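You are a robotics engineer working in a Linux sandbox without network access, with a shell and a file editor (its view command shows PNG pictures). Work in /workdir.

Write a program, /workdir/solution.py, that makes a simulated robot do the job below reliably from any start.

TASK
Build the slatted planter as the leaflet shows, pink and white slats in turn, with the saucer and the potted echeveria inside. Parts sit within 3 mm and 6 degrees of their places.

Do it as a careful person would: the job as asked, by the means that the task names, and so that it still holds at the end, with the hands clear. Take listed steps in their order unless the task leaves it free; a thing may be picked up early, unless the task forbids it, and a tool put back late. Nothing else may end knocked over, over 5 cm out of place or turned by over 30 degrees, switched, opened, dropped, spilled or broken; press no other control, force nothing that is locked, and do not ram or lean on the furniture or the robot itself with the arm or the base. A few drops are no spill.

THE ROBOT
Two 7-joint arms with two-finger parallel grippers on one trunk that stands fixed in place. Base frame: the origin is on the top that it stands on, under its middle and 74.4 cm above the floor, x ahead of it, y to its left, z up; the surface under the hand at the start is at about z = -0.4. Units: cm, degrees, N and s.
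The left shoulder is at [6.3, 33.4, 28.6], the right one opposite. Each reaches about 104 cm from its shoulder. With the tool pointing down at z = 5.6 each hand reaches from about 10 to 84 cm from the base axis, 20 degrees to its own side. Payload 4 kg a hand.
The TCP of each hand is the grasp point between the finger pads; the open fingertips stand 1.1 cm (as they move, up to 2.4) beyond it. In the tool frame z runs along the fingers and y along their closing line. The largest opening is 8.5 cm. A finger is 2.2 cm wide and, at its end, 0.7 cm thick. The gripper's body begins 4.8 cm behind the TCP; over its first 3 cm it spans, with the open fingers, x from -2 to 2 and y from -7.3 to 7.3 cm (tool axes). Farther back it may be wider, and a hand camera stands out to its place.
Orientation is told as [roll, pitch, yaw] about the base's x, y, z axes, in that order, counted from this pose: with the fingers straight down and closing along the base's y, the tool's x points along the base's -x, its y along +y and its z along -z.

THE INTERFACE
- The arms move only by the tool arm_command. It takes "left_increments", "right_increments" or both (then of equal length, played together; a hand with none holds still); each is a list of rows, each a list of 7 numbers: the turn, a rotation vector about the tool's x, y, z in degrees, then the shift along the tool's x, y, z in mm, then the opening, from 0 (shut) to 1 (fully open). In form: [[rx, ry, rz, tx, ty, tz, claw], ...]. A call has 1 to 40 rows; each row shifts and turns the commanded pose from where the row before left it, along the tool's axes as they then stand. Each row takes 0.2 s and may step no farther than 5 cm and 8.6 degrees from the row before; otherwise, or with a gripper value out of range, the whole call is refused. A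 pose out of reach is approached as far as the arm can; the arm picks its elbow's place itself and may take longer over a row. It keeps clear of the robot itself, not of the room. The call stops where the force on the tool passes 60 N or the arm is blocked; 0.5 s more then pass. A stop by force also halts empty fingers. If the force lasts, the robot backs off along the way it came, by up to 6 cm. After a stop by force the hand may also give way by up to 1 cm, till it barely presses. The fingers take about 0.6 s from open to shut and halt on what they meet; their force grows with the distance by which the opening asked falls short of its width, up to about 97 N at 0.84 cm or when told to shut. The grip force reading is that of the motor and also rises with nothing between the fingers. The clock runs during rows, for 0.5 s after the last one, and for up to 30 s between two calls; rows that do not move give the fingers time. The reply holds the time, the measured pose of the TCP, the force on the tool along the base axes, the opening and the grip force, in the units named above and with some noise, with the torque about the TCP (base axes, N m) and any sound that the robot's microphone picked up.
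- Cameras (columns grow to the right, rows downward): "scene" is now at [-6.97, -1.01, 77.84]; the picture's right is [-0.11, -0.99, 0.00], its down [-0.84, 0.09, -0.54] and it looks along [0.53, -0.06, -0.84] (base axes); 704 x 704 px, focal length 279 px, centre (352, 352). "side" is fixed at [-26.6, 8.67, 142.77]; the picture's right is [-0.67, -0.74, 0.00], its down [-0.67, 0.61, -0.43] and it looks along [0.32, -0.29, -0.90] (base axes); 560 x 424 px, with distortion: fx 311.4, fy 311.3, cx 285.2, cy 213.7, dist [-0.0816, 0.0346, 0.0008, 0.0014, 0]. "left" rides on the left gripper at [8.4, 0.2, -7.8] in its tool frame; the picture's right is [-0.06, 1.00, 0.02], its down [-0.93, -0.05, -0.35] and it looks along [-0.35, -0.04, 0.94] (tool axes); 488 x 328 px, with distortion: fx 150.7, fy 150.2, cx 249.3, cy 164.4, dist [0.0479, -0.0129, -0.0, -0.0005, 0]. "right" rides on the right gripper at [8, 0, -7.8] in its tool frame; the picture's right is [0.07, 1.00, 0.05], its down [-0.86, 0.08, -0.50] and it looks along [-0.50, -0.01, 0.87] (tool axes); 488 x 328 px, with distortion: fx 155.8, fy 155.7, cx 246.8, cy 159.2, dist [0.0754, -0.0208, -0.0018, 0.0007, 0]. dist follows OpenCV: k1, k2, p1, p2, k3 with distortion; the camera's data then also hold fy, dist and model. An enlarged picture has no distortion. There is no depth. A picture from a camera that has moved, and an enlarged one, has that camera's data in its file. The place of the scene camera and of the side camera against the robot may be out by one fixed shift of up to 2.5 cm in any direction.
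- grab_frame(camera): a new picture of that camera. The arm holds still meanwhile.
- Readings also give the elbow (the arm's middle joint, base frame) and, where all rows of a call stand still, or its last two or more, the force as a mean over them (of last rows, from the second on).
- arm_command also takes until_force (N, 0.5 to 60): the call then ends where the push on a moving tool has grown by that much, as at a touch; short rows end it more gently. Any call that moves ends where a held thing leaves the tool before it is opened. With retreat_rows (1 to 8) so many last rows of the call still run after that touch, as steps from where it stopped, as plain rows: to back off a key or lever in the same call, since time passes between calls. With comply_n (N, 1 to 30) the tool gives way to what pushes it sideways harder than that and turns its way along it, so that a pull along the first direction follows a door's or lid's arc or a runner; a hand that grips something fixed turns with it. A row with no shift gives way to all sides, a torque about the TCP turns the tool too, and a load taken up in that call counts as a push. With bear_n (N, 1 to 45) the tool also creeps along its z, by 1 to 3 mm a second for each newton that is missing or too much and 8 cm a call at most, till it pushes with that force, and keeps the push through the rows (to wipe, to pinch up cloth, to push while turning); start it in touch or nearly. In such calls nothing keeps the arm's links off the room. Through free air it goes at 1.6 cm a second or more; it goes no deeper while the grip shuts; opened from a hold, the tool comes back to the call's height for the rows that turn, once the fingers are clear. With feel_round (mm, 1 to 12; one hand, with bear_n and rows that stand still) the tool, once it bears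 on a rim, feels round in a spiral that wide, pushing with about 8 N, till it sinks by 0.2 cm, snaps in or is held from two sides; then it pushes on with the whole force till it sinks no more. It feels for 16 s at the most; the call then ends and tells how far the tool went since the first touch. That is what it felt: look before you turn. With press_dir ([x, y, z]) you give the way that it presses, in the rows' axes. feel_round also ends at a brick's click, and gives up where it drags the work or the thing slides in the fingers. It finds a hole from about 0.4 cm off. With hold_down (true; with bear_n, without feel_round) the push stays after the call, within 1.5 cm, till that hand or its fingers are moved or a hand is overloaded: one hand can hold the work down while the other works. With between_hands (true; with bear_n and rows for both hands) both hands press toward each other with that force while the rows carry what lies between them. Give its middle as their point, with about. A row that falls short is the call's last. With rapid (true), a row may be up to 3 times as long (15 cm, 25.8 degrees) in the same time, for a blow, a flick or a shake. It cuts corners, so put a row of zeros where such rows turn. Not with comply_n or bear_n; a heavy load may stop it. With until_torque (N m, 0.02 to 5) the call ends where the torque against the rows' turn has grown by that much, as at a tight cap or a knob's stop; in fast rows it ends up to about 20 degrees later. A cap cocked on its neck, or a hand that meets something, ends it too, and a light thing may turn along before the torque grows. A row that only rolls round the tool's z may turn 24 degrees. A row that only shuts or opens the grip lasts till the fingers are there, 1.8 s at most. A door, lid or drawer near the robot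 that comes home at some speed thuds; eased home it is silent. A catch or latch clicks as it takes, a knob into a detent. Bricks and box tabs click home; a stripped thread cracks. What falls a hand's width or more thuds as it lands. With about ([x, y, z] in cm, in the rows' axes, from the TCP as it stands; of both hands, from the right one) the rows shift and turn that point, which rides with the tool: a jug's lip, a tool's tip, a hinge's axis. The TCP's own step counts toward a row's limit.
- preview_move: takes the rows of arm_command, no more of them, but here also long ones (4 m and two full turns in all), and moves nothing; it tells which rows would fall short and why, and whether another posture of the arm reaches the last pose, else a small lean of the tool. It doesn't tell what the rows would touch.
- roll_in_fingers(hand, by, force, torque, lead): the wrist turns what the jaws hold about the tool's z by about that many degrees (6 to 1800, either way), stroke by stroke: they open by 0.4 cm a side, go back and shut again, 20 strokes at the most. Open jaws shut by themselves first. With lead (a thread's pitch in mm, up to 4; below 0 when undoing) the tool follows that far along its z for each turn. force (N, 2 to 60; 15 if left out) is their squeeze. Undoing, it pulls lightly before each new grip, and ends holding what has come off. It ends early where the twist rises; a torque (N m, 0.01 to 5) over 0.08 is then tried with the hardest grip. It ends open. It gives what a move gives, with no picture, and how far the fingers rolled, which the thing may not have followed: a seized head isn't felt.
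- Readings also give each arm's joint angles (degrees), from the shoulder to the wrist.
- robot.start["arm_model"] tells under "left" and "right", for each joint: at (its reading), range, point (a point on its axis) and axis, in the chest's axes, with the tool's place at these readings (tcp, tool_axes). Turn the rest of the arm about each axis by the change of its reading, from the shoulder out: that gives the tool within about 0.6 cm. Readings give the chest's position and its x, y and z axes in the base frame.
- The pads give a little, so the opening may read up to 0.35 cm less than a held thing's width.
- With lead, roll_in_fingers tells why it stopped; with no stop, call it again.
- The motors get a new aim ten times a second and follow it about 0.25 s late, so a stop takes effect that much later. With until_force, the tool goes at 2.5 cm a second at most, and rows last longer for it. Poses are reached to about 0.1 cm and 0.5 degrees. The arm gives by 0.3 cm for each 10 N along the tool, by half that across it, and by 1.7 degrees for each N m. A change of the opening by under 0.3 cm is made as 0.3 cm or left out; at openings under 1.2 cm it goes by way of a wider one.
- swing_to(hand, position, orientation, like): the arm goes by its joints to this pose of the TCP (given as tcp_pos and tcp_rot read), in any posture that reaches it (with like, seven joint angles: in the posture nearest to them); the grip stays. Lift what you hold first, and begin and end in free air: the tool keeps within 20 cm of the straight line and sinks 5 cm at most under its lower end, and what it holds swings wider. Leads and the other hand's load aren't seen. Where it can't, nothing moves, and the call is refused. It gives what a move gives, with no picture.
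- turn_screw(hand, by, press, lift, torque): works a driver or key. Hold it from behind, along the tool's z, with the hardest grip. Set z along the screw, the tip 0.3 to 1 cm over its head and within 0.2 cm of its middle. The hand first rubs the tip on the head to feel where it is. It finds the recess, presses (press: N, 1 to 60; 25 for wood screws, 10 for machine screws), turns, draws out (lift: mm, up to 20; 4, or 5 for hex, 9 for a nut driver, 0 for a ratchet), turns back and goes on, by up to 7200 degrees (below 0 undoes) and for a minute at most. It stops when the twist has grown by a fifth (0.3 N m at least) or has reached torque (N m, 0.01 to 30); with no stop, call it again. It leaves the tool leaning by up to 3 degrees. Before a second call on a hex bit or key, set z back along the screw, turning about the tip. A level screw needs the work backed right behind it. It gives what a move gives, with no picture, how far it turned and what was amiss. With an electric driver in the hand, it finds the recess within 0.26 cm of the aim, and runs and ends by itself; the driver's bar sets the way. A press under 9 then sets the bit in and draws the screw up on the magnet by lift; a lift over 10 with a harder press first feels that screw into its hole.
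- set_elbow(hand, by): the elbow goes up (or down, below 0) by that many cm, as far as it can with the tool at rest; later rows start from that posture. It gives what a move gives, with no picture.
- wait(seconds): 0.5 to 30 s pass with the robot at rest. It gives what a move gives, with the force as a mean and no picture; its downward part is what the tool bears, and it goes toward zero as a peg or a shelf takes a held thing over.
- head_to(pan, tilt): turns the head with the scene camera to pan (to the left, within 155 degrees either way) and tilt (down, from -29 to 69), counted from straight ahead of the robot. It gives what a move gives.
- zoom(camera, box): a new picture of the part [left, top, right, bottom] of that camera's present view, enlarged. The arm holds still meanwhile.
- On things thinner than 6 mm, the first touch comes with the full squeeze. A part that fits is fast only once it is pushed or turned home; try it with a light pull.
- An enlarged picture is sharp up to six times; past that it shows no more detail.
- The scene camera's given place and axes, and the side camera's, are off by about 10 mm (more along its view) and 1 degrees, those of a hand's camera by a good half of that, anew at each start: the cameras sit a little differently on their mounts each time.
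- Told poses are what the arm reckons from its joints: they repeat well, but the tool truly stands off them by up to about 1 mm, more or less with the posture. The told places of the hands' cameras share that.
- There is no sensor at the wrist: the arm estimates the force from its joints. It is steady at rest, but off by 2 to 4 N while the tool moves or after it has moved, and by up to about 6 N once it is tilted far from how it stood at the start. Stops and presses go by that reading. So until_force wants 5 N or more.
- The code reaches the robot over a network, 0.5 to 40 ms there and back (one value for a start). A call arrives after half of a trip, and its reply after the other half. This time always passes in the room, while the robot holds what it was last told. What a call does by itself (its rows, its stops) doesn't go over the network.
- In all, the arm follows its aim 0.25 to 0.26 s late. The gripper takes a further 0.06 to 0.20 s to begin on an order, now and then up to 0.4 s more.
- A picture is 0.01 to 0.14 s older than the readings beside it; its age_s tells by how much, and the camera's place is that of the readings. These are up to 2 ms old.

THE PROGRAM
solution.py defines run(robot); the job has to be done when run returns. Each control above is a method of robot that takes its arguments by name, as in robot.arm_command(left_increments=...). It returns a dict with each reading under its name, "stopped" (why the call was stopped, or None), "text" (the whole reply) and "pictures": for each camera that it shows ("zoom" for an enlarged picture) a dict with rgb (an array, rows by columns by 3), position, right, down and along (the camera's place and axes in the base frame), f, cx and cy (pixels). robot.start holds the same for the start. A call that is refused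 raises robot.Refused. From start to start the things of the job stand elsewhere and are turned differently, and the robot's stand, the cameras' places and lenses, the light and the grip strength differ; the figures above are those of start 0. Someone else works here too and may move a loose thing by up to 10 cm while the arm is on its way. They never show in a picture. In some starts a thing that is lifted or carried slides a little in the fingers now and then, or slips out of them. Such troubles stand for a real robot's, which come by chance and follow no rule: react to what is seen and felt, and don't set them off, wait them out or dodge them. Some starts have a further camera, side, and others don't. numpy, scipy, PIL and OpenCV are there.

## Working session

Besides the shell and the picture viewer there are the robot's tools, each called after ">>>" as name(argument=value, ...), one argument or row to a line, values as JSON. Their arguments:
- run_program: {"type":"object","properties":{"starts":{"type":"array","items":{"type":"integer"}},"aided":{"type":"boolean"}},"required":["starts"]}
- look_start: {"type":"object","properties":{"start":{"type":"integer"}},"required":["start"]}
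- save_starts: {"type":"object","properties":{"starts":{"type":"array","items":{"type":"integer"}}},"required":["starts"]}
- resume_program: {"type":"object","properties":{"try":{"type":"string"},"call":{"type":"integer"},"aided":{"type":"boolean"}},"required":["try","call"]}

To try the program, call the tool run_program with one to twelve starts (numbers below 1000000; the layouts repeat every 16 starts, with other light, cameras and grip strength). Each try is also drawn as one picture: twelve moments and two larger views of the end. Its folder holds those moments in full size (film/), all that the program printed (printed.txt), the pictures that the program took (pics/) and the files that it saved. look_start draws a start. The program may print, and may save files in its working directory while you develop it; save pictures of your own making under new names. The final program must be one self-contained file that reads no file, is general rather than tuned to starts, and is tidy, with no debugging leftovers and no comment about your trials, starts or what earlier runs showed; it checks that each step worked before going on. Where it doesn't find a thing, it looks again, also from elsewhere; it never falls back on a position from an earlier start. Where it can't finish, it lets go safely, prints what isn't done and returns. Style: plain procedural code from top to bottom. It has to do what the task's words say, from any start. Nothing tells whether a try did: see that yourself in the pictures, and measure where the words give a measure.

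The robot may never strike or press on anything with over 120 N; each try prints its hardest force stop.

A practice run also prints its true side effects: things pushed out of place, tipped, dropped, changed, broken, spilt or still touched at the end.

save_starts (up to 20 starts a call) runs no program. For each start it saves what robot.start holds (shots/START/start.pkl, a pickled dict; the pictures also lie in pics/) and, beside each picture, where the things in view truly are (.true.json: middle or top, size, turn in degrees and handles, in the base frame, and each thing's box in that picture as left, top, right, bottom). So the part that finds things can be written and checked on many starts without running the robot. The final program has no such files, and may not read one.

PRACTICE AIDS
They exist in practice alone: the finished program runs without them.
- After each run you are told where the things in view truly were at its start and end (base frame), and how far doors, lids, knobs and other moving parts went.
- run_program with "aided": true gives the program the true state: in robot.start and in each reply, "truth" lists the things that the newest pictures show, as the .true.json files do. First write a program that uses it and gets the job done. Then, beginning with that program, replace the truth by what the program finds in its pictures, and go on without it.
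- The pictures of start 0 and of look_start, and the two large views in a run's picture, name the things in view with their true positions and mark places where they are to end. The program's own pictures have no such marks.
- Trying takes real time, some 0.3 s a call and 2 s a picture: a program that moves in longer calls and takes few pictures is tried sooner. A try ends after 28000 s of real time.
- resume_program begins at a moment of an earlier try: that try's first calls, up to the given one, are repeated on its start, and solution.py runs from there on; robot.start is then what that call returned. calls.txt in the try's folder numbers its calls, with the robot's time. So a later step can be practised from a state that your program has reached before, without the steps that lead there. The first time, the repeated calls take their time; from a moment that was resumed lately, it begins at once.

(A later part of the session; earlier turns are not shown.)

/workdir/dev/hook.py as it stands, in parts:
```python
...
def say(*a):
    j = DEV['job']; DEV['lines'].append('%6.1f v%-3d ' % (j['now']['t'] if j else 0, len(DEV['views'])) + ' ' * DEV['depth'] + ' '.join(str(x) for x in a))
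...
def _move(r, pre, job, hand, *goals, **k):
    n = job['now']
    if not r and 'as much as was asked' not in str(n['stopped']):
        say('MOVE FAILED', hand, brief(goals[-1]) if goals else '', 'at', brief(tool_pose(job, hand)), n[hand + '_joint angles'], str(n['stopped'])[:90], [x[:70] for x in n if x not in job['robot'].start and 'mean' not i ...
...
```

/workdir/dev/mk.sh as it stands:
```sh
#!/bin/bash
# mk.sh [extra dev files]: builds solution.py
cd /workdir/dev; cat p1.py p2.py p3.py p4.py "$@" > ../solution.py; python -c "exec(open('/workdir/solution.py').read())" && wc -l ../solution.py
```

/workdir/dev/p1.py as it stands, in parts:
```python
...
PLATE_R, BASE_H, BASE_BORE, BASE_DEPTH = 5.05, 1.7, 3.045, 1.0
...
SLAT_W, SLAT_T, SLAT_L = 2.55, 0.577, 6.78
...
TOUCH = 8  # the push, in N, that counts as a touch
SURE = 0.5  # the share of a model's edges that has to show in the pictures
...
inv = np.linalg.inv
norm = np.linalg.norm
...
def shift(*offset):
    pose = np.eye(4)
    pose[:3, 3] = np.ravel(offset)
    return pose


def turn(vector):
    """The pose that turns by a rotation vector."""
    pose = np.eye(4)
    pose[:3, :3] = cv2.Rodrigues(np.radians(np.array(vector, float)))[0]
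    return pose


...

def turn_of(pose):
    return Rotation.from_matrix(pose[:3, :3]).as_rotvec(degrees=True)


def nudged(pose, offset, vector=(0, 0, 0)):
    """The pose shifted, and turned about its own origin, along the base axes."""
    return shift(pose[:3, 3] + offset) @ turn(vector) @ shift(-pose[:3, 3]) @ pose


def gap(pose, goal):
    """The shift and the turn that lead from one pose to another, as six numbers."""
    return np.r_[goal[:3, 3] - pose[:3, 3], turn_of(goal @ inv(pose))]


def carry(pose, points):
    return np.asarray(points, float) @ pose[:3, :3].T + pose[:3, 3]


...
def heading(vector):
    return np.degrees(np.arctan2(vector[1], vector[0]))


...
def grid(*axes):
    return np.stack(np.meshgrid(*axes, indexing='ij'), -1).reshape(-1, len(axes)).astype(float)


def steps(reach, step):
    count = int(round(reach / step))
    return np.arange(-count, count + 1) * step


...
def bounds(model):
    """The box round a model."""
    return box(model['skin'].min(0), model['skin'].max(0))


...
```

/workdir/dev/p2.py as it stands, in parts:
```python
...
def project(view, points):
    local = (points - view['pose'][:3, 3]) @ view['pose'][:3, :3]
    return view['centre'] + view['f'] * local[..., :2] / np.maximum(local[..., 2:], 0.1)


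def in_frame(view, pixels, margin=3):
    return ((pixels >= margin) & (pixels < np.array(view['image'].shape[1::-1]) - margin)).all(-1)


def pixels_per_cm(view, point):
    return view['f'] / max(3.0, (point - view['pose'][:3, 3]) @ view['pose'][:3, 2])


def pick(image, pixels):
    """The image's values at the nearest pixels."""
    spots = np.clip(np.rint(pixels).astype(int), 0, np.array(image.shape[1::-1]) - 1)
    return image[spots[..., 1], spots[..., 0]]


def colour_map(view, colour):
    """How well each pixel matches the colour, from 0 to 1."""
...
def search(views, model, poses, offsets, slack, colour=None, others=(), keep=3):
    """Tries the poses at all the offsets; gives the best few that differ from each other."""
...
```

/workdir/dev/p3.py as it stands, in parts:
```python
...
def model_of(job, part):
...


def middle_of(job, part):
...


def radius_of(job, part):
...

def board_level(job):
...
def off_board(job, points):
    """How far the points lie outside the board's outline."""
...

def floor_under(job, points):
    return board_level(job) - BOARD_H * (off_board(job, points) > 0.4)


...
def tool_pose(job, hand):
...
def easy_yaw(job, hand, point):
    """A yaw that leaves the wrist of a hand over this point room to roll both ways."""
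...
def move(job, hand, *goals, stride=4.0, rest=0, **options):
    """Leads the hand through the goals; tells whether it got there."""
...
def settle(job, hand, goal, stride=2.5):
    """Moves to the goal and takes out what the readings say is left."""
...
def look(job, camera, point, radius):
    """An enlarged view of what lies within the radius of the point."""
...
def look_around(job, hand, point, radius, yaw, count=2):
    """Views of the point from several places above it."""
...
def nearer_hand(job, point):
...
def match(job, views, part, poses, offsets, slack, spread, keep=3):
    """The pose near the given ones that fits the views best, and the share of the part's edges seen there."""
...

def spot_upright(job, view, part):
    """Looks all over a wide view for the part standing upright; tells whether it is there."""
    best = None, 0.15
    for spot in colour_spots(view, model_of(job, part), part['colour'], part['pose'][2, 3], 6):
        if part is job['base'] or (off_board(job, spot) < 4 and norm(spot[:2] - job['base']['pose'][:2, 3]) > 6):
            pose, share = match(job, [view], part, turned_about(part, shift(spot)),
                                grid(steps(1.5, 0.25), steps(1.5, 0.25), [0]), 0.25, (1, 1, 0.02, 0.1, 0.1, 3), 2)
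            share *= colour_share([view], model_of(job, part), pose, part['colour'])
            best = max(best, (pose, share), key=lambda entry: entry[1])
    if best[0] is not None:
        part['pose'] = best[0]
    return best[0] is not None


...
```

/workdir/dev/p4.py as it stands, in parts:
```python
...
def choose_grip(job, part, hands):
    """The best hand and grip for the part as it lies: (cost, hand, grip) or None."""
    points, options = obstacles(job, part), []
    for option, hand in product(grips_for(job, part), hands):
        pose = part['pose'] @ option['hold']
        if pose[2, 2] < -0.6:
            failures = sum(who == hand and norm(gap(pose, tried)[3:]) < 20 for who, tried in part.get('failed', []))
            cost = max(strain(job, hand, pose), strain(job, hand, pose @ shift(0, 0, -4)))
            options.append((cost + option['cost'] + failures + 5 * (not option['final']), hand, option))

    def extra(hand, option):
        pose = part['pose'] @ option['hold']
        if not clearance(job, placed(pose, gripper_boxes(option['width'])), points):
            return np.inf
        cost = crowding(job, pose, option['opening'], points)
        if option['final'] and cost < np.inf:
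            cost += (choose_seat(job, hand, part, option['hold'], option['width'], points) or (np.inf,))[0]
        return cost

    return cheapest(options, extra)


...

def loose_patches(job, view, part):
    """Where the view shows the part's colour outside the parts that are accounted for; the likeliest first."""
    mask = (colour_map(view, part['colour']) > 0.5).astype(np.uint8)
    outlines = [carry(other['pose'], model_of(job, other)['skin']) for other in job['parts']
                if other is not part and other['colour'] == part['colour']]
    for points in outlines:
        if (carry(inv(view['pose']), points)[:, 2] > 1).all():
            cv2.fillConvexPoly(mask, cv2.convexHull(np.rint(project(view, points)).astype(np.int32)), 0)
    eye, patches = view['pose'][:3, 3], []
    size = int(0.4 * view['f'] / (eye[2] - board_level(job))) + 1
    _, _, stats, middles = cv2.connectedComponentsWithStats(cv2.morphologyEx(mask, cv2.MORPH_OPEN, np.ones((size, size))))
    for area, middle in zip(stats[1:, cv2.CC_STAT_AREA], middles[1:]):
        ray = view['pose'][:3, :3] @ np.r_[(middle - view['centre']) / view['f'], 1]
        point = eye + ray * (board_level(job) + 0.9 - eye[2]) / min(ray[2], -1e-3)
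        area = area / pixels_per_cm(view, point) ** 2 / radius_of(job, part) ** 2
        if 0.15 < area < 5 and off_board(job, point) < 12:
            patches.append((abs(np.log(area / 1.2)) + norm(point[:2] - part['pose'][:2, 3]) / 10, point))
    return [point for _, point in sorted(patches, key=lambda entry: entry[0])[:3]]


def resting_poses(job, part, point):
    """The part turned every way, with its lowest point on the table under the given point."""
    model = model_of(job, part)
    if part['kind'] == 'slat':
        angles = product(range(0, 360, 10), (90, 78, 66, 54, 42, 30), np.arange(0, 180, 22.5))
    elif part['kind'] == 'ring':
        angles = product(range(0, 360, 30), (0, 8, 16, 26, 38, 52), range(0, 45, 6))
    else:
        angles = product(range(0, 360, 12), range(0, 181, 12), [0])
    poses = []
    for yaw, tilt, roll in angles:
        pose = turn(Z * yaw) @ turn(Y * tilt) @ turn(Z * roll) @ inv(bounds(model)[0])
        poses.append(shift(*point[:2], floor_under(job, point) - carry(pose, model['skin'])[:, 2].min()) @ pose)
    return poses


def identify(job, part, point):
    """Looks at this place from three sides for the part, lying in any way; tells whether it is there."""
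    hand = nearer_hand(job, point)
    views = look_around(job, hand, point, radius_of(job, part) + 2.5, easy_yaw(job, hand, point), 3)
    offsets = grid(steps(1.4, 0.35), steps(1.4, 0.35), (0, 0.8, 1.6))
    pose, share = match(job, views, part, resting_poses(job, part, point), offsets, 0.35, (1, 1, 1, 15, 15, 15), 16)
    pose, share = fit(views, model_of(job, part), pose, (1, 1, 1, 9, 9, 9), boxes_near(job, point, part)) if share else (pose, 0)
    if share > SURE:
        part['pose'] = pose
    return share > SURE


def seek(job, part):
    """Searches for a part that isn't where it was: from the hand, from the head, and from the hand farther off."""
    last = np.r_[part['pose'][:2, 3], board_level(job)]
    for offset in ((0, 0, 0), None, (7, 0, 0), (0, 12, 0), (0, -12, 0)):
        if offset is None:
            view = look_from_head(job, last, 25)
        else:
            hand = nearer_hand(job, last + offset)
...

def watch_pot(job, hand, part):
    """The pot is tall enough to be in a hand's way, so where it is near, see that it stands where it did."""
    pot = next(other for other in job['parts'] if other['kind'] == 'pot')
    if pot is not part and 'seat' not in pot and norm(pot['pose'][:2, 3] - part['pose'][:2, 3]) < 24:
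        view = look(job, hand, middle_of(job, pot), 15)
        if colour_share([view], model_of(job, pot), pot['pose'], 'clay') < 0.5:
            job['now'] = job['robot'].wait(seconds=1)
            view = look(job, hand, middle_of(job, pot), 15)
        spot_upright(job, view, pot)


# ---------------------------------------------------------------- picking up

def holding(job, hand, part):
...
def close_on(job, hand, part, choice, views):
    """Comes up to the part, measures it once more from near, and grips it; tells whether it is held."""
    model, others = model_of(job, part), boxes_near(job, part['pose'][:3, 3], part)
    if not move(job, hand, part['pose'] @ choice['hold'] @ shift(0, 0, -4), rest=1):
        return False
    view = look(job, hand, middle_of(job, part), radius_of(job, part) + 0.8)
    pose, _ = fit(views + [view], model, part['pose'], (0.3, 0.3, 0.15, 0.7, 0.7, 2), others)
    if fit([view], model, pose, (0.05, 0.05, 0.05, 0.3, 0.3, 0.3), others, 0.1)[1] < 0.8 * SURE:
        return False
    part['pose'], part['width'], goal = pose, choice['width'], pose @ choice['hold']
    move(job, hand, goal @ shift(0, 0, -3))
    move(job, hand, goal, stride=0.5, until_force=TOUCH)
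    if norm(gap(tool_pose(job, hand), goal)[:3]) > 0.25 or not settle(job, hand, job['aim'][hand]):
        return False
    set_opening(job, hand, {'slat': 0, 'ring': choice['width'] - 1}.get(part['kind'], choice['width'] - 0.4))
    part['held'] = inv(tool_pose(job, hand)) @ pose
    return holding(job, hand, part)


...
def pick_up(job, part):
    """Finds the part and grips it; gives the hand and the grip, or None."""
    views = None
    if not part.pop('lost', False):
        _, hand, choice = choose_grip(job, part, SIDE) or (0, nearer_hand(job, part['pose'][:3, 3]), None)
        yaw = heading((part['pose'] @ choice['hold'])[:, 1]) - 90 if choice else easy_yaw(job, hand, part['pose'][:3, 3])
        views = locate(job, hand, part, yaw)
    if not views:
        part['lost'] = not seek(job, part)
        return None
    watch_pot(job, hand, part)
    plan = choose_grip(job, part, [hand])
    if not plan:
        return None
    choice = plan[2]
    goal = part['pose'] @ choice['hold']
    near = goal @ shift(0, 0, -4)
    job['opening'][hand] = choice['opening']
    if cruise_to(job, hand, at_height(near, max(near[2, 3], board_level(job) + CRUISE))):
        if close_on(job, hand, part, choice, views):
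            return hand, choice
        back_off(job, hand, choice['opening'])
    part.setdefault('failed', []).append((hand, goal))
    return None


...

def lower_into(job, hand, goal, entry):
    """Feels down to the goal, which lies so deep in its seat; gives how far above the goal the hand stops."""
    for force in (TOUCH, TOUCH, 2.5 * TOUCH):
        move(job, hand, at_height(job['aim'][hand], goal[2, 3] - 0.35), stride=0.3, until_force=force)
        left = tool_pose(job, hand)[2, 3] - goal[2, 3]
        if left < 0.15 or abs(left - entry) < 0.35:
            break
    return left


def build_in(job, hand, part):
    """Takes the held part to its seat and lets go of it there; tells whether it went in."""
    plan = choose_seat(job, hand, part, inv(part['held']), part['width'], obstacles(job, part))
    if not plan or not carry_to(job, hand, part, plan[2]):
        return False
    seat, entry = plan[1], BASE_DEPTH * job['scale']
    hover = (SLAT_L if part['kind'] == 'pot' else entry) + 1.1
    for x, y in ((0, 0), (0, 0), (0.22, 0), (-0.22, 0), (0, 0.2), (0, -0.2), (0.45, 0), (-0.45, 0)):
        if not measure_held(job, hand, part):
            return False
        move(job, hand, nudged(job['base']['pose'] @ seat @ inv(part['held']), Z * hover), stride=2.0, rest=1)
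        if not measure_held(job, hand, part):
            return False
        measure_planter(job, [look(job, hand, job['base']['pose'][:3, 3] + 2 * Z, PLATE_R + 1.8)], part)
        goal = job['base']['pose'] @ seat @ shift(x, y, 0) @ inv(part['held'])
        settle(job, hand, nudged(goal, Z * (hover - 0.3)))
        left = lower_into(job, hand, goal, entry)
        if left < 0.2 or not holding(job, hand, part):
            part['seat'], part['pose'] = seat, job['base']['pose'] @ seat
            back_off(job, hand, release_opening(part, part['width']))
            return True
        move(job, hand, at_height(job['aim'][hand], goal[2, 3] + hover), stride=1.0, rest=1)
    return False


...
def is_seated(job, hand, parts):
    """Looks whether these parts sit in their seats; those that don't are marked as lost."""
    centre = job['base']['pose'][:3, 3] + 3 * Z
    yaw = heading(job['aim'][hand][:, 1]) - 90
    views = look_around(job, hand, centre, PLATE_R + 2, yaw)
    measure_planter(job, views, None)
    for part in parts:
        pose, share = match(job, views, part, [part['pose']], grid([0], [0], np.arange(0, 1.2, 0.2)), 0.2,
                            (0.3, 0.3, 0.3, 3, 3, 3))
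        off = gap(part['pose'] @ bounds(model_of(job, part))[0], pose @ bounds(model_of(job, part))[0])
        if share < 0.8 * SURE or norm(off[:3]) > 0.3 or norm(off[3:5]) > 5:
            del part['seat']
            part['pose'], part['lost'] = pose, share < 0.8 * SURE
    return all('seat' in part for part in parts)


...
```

View /tmp/m.png

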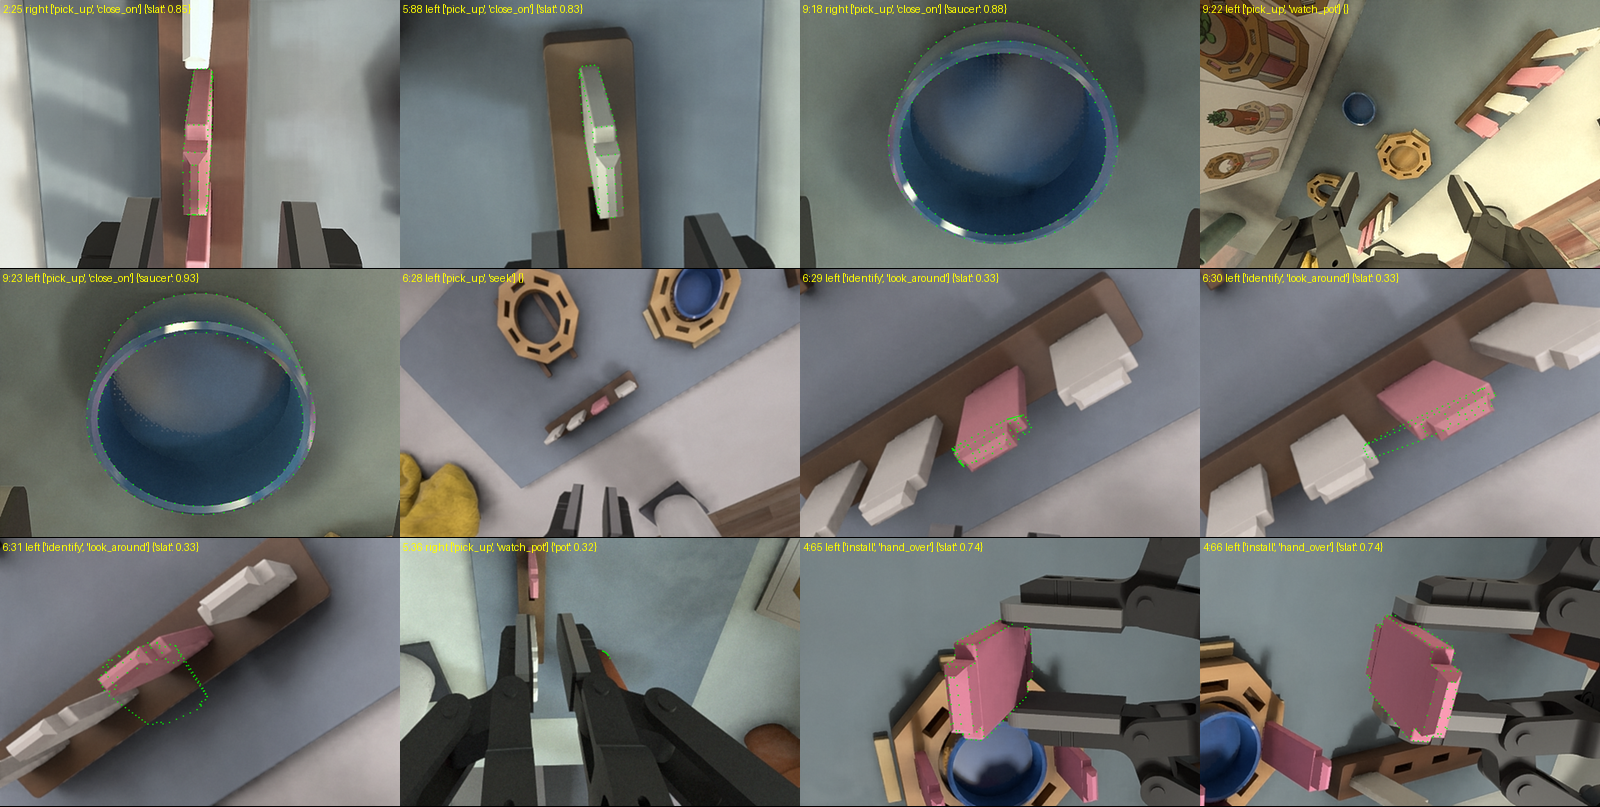

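```bash
cd /workdir; cat > dev/ed.py <<'E'
def sub(f,old,new,n=1):
    p='/workdir/dev/'+f; s=open(p).read(); assert s.count(old)==n,(f,s.count(old),old[:60]); open(p,'w').write(s.replace(old,new))
def func(f,name,new):
    """replace top-level function by new text"""
    import re
    p='/workdir/dev/'+f; s=open(p).read(); a=s.index('def '+name+'('); m=re.search(r'\n\n\n(?=\S)|\n*\Z',s[a:])
    open(p,'w').write(s[:a]+new.strip('\n')+s[a+m.start():] if new.strip() else s[:a]+s[a+m.end():])
E
python - <<'E'
exec(open('/workdir/dev/ed.py').read())
func('p4.py','loose_patches','''
def colour_mask(job, view, part):
    """Where the view shows the part's colour outside the things that are accounted for."""
    mask = (colour_map(view, part['colour']) > 0.5).astype(np.uint8)
    for other in job['parts']:
        points = carry(other['pose'], model_of(job, other)['skin'])
        if other is not part and other['colour'] == part['colour'] and carry(inv(view['pose']), points)[:, 2].min() > 1:
            cv2.fillConvexPoly(mask, cv2.convexHull(np.rint(project(view, points)).astype(np.int32)), 0)
    if part['colour'] == 'white':  # the table is white, too
        pixels = np.dstack(np.indices(mask.shape)[::-1])
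        mask[off_board(job, on_level(view, pixels, board_level(job))) > -0.5] = 0
    size = int(0.3 * view['f'] / (view['pose'][2, 3] - board_level(job))) + 1
    return cv2.morphologyEx(mask, cv2.MORPH_OPEN, np.ones((size, size)))


def likely_places(job, view, part):
    """Where in a wide view the part may lie, by its colour or by a flat slat's outline; the likeliest first."""
    _, _, stats, middles = cv2.connectedComponentsWithStats(colour_mask(job, view, part))
    patches = []
    for area, point in zip(stats[1:, cv2.CC_STAT_AREA], on_level(view, middles[1:], board_level(job) + 1.5)):
        area = area / pixels_per_cm(view, point) ** 2 / radius_of(job, part) ** 2
        if 0.1 < area < 6 and within_fence(job, point):
            patches.append((abs(np.log(area / 1.2)) + norm(point[:2] - part['pose'][:2, 3]) / 10, point))
    places = [point for _, point in sorted(patches, key=lambda entry: entry[0])[:2]]
    if part['kind'] == 'slat':
        spots = part['pose'][:3, 3] + grid(steps(21, 0.35), steps(21, 0.35), [0])
        spots[:, 2] = floor_under(job, spots) + SLAT_T / 2
        flat = [part['pose'] @ turn(turn_of(inv(part['pose']))) @ turn(Z * yaw) @ turn(X * 90) for yaw in range(0, 180, 9)]
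        pose, share = match(job, [view], part, flat, spots[within_fence(job, spots)] - part['pose'][:3, 3], 0.35,
                            (1, 1, 0.3, 5, 5, 9), 6)
        if share > SURE and all(norm(point[:2] - pose[:2, 3]) > 2 for point in places):
            places.append(pose[:3, 3])
    return places
''')
func('p4.py','resting_poses','''
def all_poses(job, part, point):
    """The part turned every way about this point, and raised where it would sink into the table."""
    model = model_of(job, part)
    tilts, rolls = {'slat': (range(0, 91, 10), np.arange(0, 180, 22.5)),
                    'ring': (range(0, 91, 10), range(0, 45, 9))}.get(part['kind'], (range(0, 181, 10), [0]))
    poses = []
    for tilt in tilts:
        for yaw, roll in product(np.linspace(0, 360, int(32 * np.sin(np.radians(tilt))) + 1, endpoint=False), rolls):
            pose = shift(point) @ turn(Z * yaw) @ turn(Y * tilt) @ turn(Z * roll) @ inv(bounds(model)[0])
            poses.append(nudged(pose, Z * max(0, floor_under(job, point) - carry(pose, model['skin'])[:, 2].min())))
    return poses
''')
func('p4.py','identify','''
def identify(job, part, point):
    """Looks at this place from three sides for the part, lying in any way; tells whether it is there."""
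    hand = nearer_hand(job, point)
    views = look_around(job, hand, point, radius_of(job, part) + 3, easy_yaw(job, hand, point), 3)
    cells = point + grid(steps(5, 0.3), steps(5, 0.3), np.arange(-2.4, 8, 0.3))
    cells = cells[cells[:, 2] > floor_under(job, cells)]
    for view in views:
        pixels = project(view, cells)
        cells = cells[(pick(colour_mask(job, view, part), pixels) > 0) & in_frame(view, pixels)]
    offsets = grid(steps(1.4, 0.35), steps(1.4, 0.35), (0, 0.45, 0.9, 1.35))
    for middle in [cells.mean(0), point] if len(cells) > 20 else [point]:
        pose, share = match(job, views, part, all_poses(job, part, middle - Z), offsets, 0.35, (1, 1, 1, 15, 15, 15), 16)
        pose, share = match(job, views, part, [pose], grid(*[steps(0.3, 0.15)] * 3), 0.15, (1, 1, 1, 9, 9, 9))
        if share > SURE:
            part['pose'] = pose
            return True
    return False
''')
sub('p4.py','loose_patches(job','likely_places(job')
sub('hook.py','loose_patches','likely_places')
sub('p4.py',"[part['pose'] @ turn(turn_of(inv(part['pose']))) @ turn(Z * yaw)","[shift(part['pose'][:3, 3]) @ turn(Z * yaw)")
sub('p2.py','def in_frame(','''def on_level(view, pixels, height):
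    """Where the pixels' rays come down to this height."""
    flat = (pixels - view['centre']) / view['f']
    rays = np.concatenate([flat, np.ones_like(flat[..., :1])], -1) @ view['pose'][:3, :3].T
    return view['pose'][:3, 3] + rays * (height - view['pose'][2, 3]) / np.minimum(rays[..., 2:], -1e-3)


def in_frame(''')
sub('p3.py','def floor_under(','''def within_fence(job, points):
    """Whether the points are on the board, or on the strip of table at its sides and in front of it."""
    return np.minimum(off_board(job, points), off_board(job, points + 9 * job['base']['pose'][:3, 0])) < 3


def floor_under(''')
sub('p3.py',"(off_board(job, spot) < 4 and","(within_fence(job, spot) and")
sub('p3.py',"def spot_upright(job, view, part):","def spot_upright(job, view, part, least=0.15):")
sub('p3.py',"best = None, 0.15","best = None, least")
func('p4.py','watch_pot','''
def watch_pot(job, hand, part):
    """The pot is tall enough to be in a hand's way, so where it is near the part, see where it stands now."""
    pot = next(other for other in job['parts'] if other['kind'] == 'pot')
    apart = norm(pot['pose'][:2, 3] - part['pose'][:2, 3])
    if pot is part or 'seat' in pot or apart > (18 if part['pose'][2, 3] > board_level(job) + 3 else 24):
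        return
    before = pot['pose']
    seen = spot_upright(job, look(job, hand, middle_of(job, pot), 14), pot, 0.35)
    if not seen or norm(gap(before, pot['pose'])[:2]) > 1:
        for view in look_around(job, hand, middle_of(job, pot), 14, yaw_of(job['aim'][hand])):
            spot_upright(job, view, pot, 0.35)
''')
sub('p1.py','def turn_of(pose):','''def yaw_of(tool):
    return heading(tool[:, 1]) - 90


def turn_of(pose):''')
sub('p4.py',"heading((part['pose'] @ choice['hold'])[:, 1]) - 90","yaw_of(part['pose'] @ choice['hold'])")
sub('p4.py',"""    yaw = heading(job['aim'][hand][:, 1]) - 90
    views = look_around(job, hand, centre, PLATE_R + 2, yaw)""","""    views = look_around(job, hand, centre, PLATE_R + 2, yaw_of(job['aim'][hand]))""")
sub('p4.py',"""    move(job, hand, goal @ shift(0, 0, -3))
    move(job, hand, goal, stride=0.5, until_force=TOUCH)
    if norm(gap(tool_pose(job, hand), goal)[:3]) > 0.25 or""","""    settle(job, hand, goal @ shift(0, 0, -3))
    move(job, hand, goal, stride=0.5, until_force=TOUCH)
    if norm(gap(job['aim'][hand], goal)[:3]) > 0.25 or""")
sub('p4.py',"if left < 0.15 or abs","if left < 0.3 or abs")
sub('p4.py',"if left < 0.2 or not holding","if left < (0.3 if part['kind'] in ('slat', 'ring') else 0.55) or not holding")
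sub('p4.py',"options.append((cost + option['cost'] + failures + 5 * (not option['final']), hand, option))","""cost += option['cost'] + failures + 0.3 * (hand in job['parked']) + 5 * (not option['final'])
            options.append((cost, hand, option))""")
sub('hook.py',"    if not r and 'as much","""    g = gap(job['aim'][hand], tool_pose(job, hand))
    if norm(g[:3]) > 0.3: say('off', g)
    if not r and 'as much""")
E
cat > dev/sm.py <<'E'
# sm.py RUNNO [maxlines]: notable events of each try
import sys,glob,re
for d in sorted(glob.glob('/workdir/runs/%s_*'%sys.argv[1]),key=lambda d:int(d.split('start')[1])):
    out=[];cur=''
    for l in open(d+'/trace.txt'):
        l=re.sub(r'\s+',' ',l).strip().replace('np.float64','')
        if '> install' in l: cur=l.split()[4].split('@')[0]
        if 'held True' in l:
            g=[float(x) for x in l.split('change [')[1].split(']')[0].split()]
            t=[float(x) for x in l.split('EST [')[1].split(']')[0].split()] if 'EST' in l else [0]
            if max(map(abs,g[:3]))>.18 or max(map(abs,g[3:]))>2.5 or max(map(abs,t))>.25: out.append(cur+' '+l[:170])
        elif 'lower_into' in l:
            if abs(float(l.split()[-1]))>.28: out.append(cur+' '+l)
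        elif 'left the tool' in l: out.append(cur+' '+' '.join(l.split()[:2])+' DROP at '+' '.join(l.split(' at [')[1].split()[:3]))
        elif re.search(r'FAILED|REFUSED|Error|> seek|> set_aside|> hand_over|> drag|(?<!spot_upright pot)False$|-> False|(planter|seated|held) False|choose_grip.*None',l) and 'spot_upright pot' not in l: out.append(cur+' '+l[:200])
    n=int(sys.argv[2]) if len(sys.argv)>2 else 6
    if out: print('==',d.split('_')[-1],len(out)); print('\n'.join(out[:n]))
E
python dev/sm.py 011 40 | grep "==\|held" | cut -c1-170; dev/mk.sh hook.py
```

```text
== start0 2
slat/pink 131.1 v30 held True change [ 0.14 0.02 1.3 0.21 -0.25 -0.51] shares [0.59 0.59 0.67 0.59] w 0.55 94.8 TRUE-EST [-0.04 -0.03 1.33] tilt 0
== start2 13
== start4 5
ring/wood 504.6 v110 held True change [ 0.02 -0.03 0.26 0.39 0.03 0.07] shares [0.63 0.92 0.92 0.92] w 2.23 27.6 TRUE-EST [-0.01 0.05 -0.06] tilt 0
== start5 13
== start6 11
== start7 12
slat/pink 158.7 v28 held True change [-0. 0.09 0.39 -0.22 0.58 0.12] shares [0.6 0.86 0.62 0.62] w 0.6 25.5 TRUE-EST [ 0.08 -0.02 0.09] tilt 0
slat/white 317.3 v65 held True change [ 0.01 0.02 1.19 -0.16 -0.22 0.46] shares [0.51 0.51 0.61 0.5 ] w 0.6 25.7 TRUE-EST [ 0.02 -0.12 1.26] tilt 0
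pot/clay 504.0 v109 held True change [-0.01 0. -0.02 -0.13 -0.77 -0.06] shares [0.71 0.89 0.89 0.9 ] w 5.64 16.3 TRUE-EST [-0.05 -0.01 -0.27] tilt 0
pot/clay 518.9 v112 held True change [-0.02 -0.02 -0.01 0.1 -0. -0. ] shares [0.88 0.92 0.91 0.92] w 5.64 15.9 TRUE-EST [-0.06 -0.08 -0.26] tilt 0
pot/clay 548.5 v118 held True change [ 0.07 0.02 -0.01 -0.1 -0.72 -0.05] shares [0.76 0.87 0.88 0.87] w 5.64 16.0 TRUE-EST [-0.09 -0.04 -0.26] tilt 0
pot/clay 549.6 v119 held True change [ 0.01 0.03 0.01 0.01 -0.01 -0.01] shares [0.91 0.92 0.92 0.92] w 5.64 15.8 TRUE-EST [-0.12 -0.06 -0.28] tilt 0
pot/clay 564.7 v122 held True change [-0.03 0.04 0. 0.03 -0.01 0. ] shares [0.91 0.87 0.87 0.87] w 5.64 16.2 TRUE-EST [-0.04 -0.03 -0.27] tilt 0
pot/clay 578.8 v124 held True change [-0.01 -0.03 0.31 0.17 -0.66 -0.06] shares [0.55 0.93 0.91 0.92] w 5.6 15.7 TRUE-EST [-0.01 -0.1 -0.19] tilt 1
== start8 1
== start9 6
slat/pink 296.8 v61 held True change [ 0.27 0.03 1.32 0.27 -0.36 -1.22] shares [0.61 0.64 0.74 0.58] w 0.55 67.4 TRUE-EST [0.05 0.03 1.47] tilt 1
1423 ../solution.py
```

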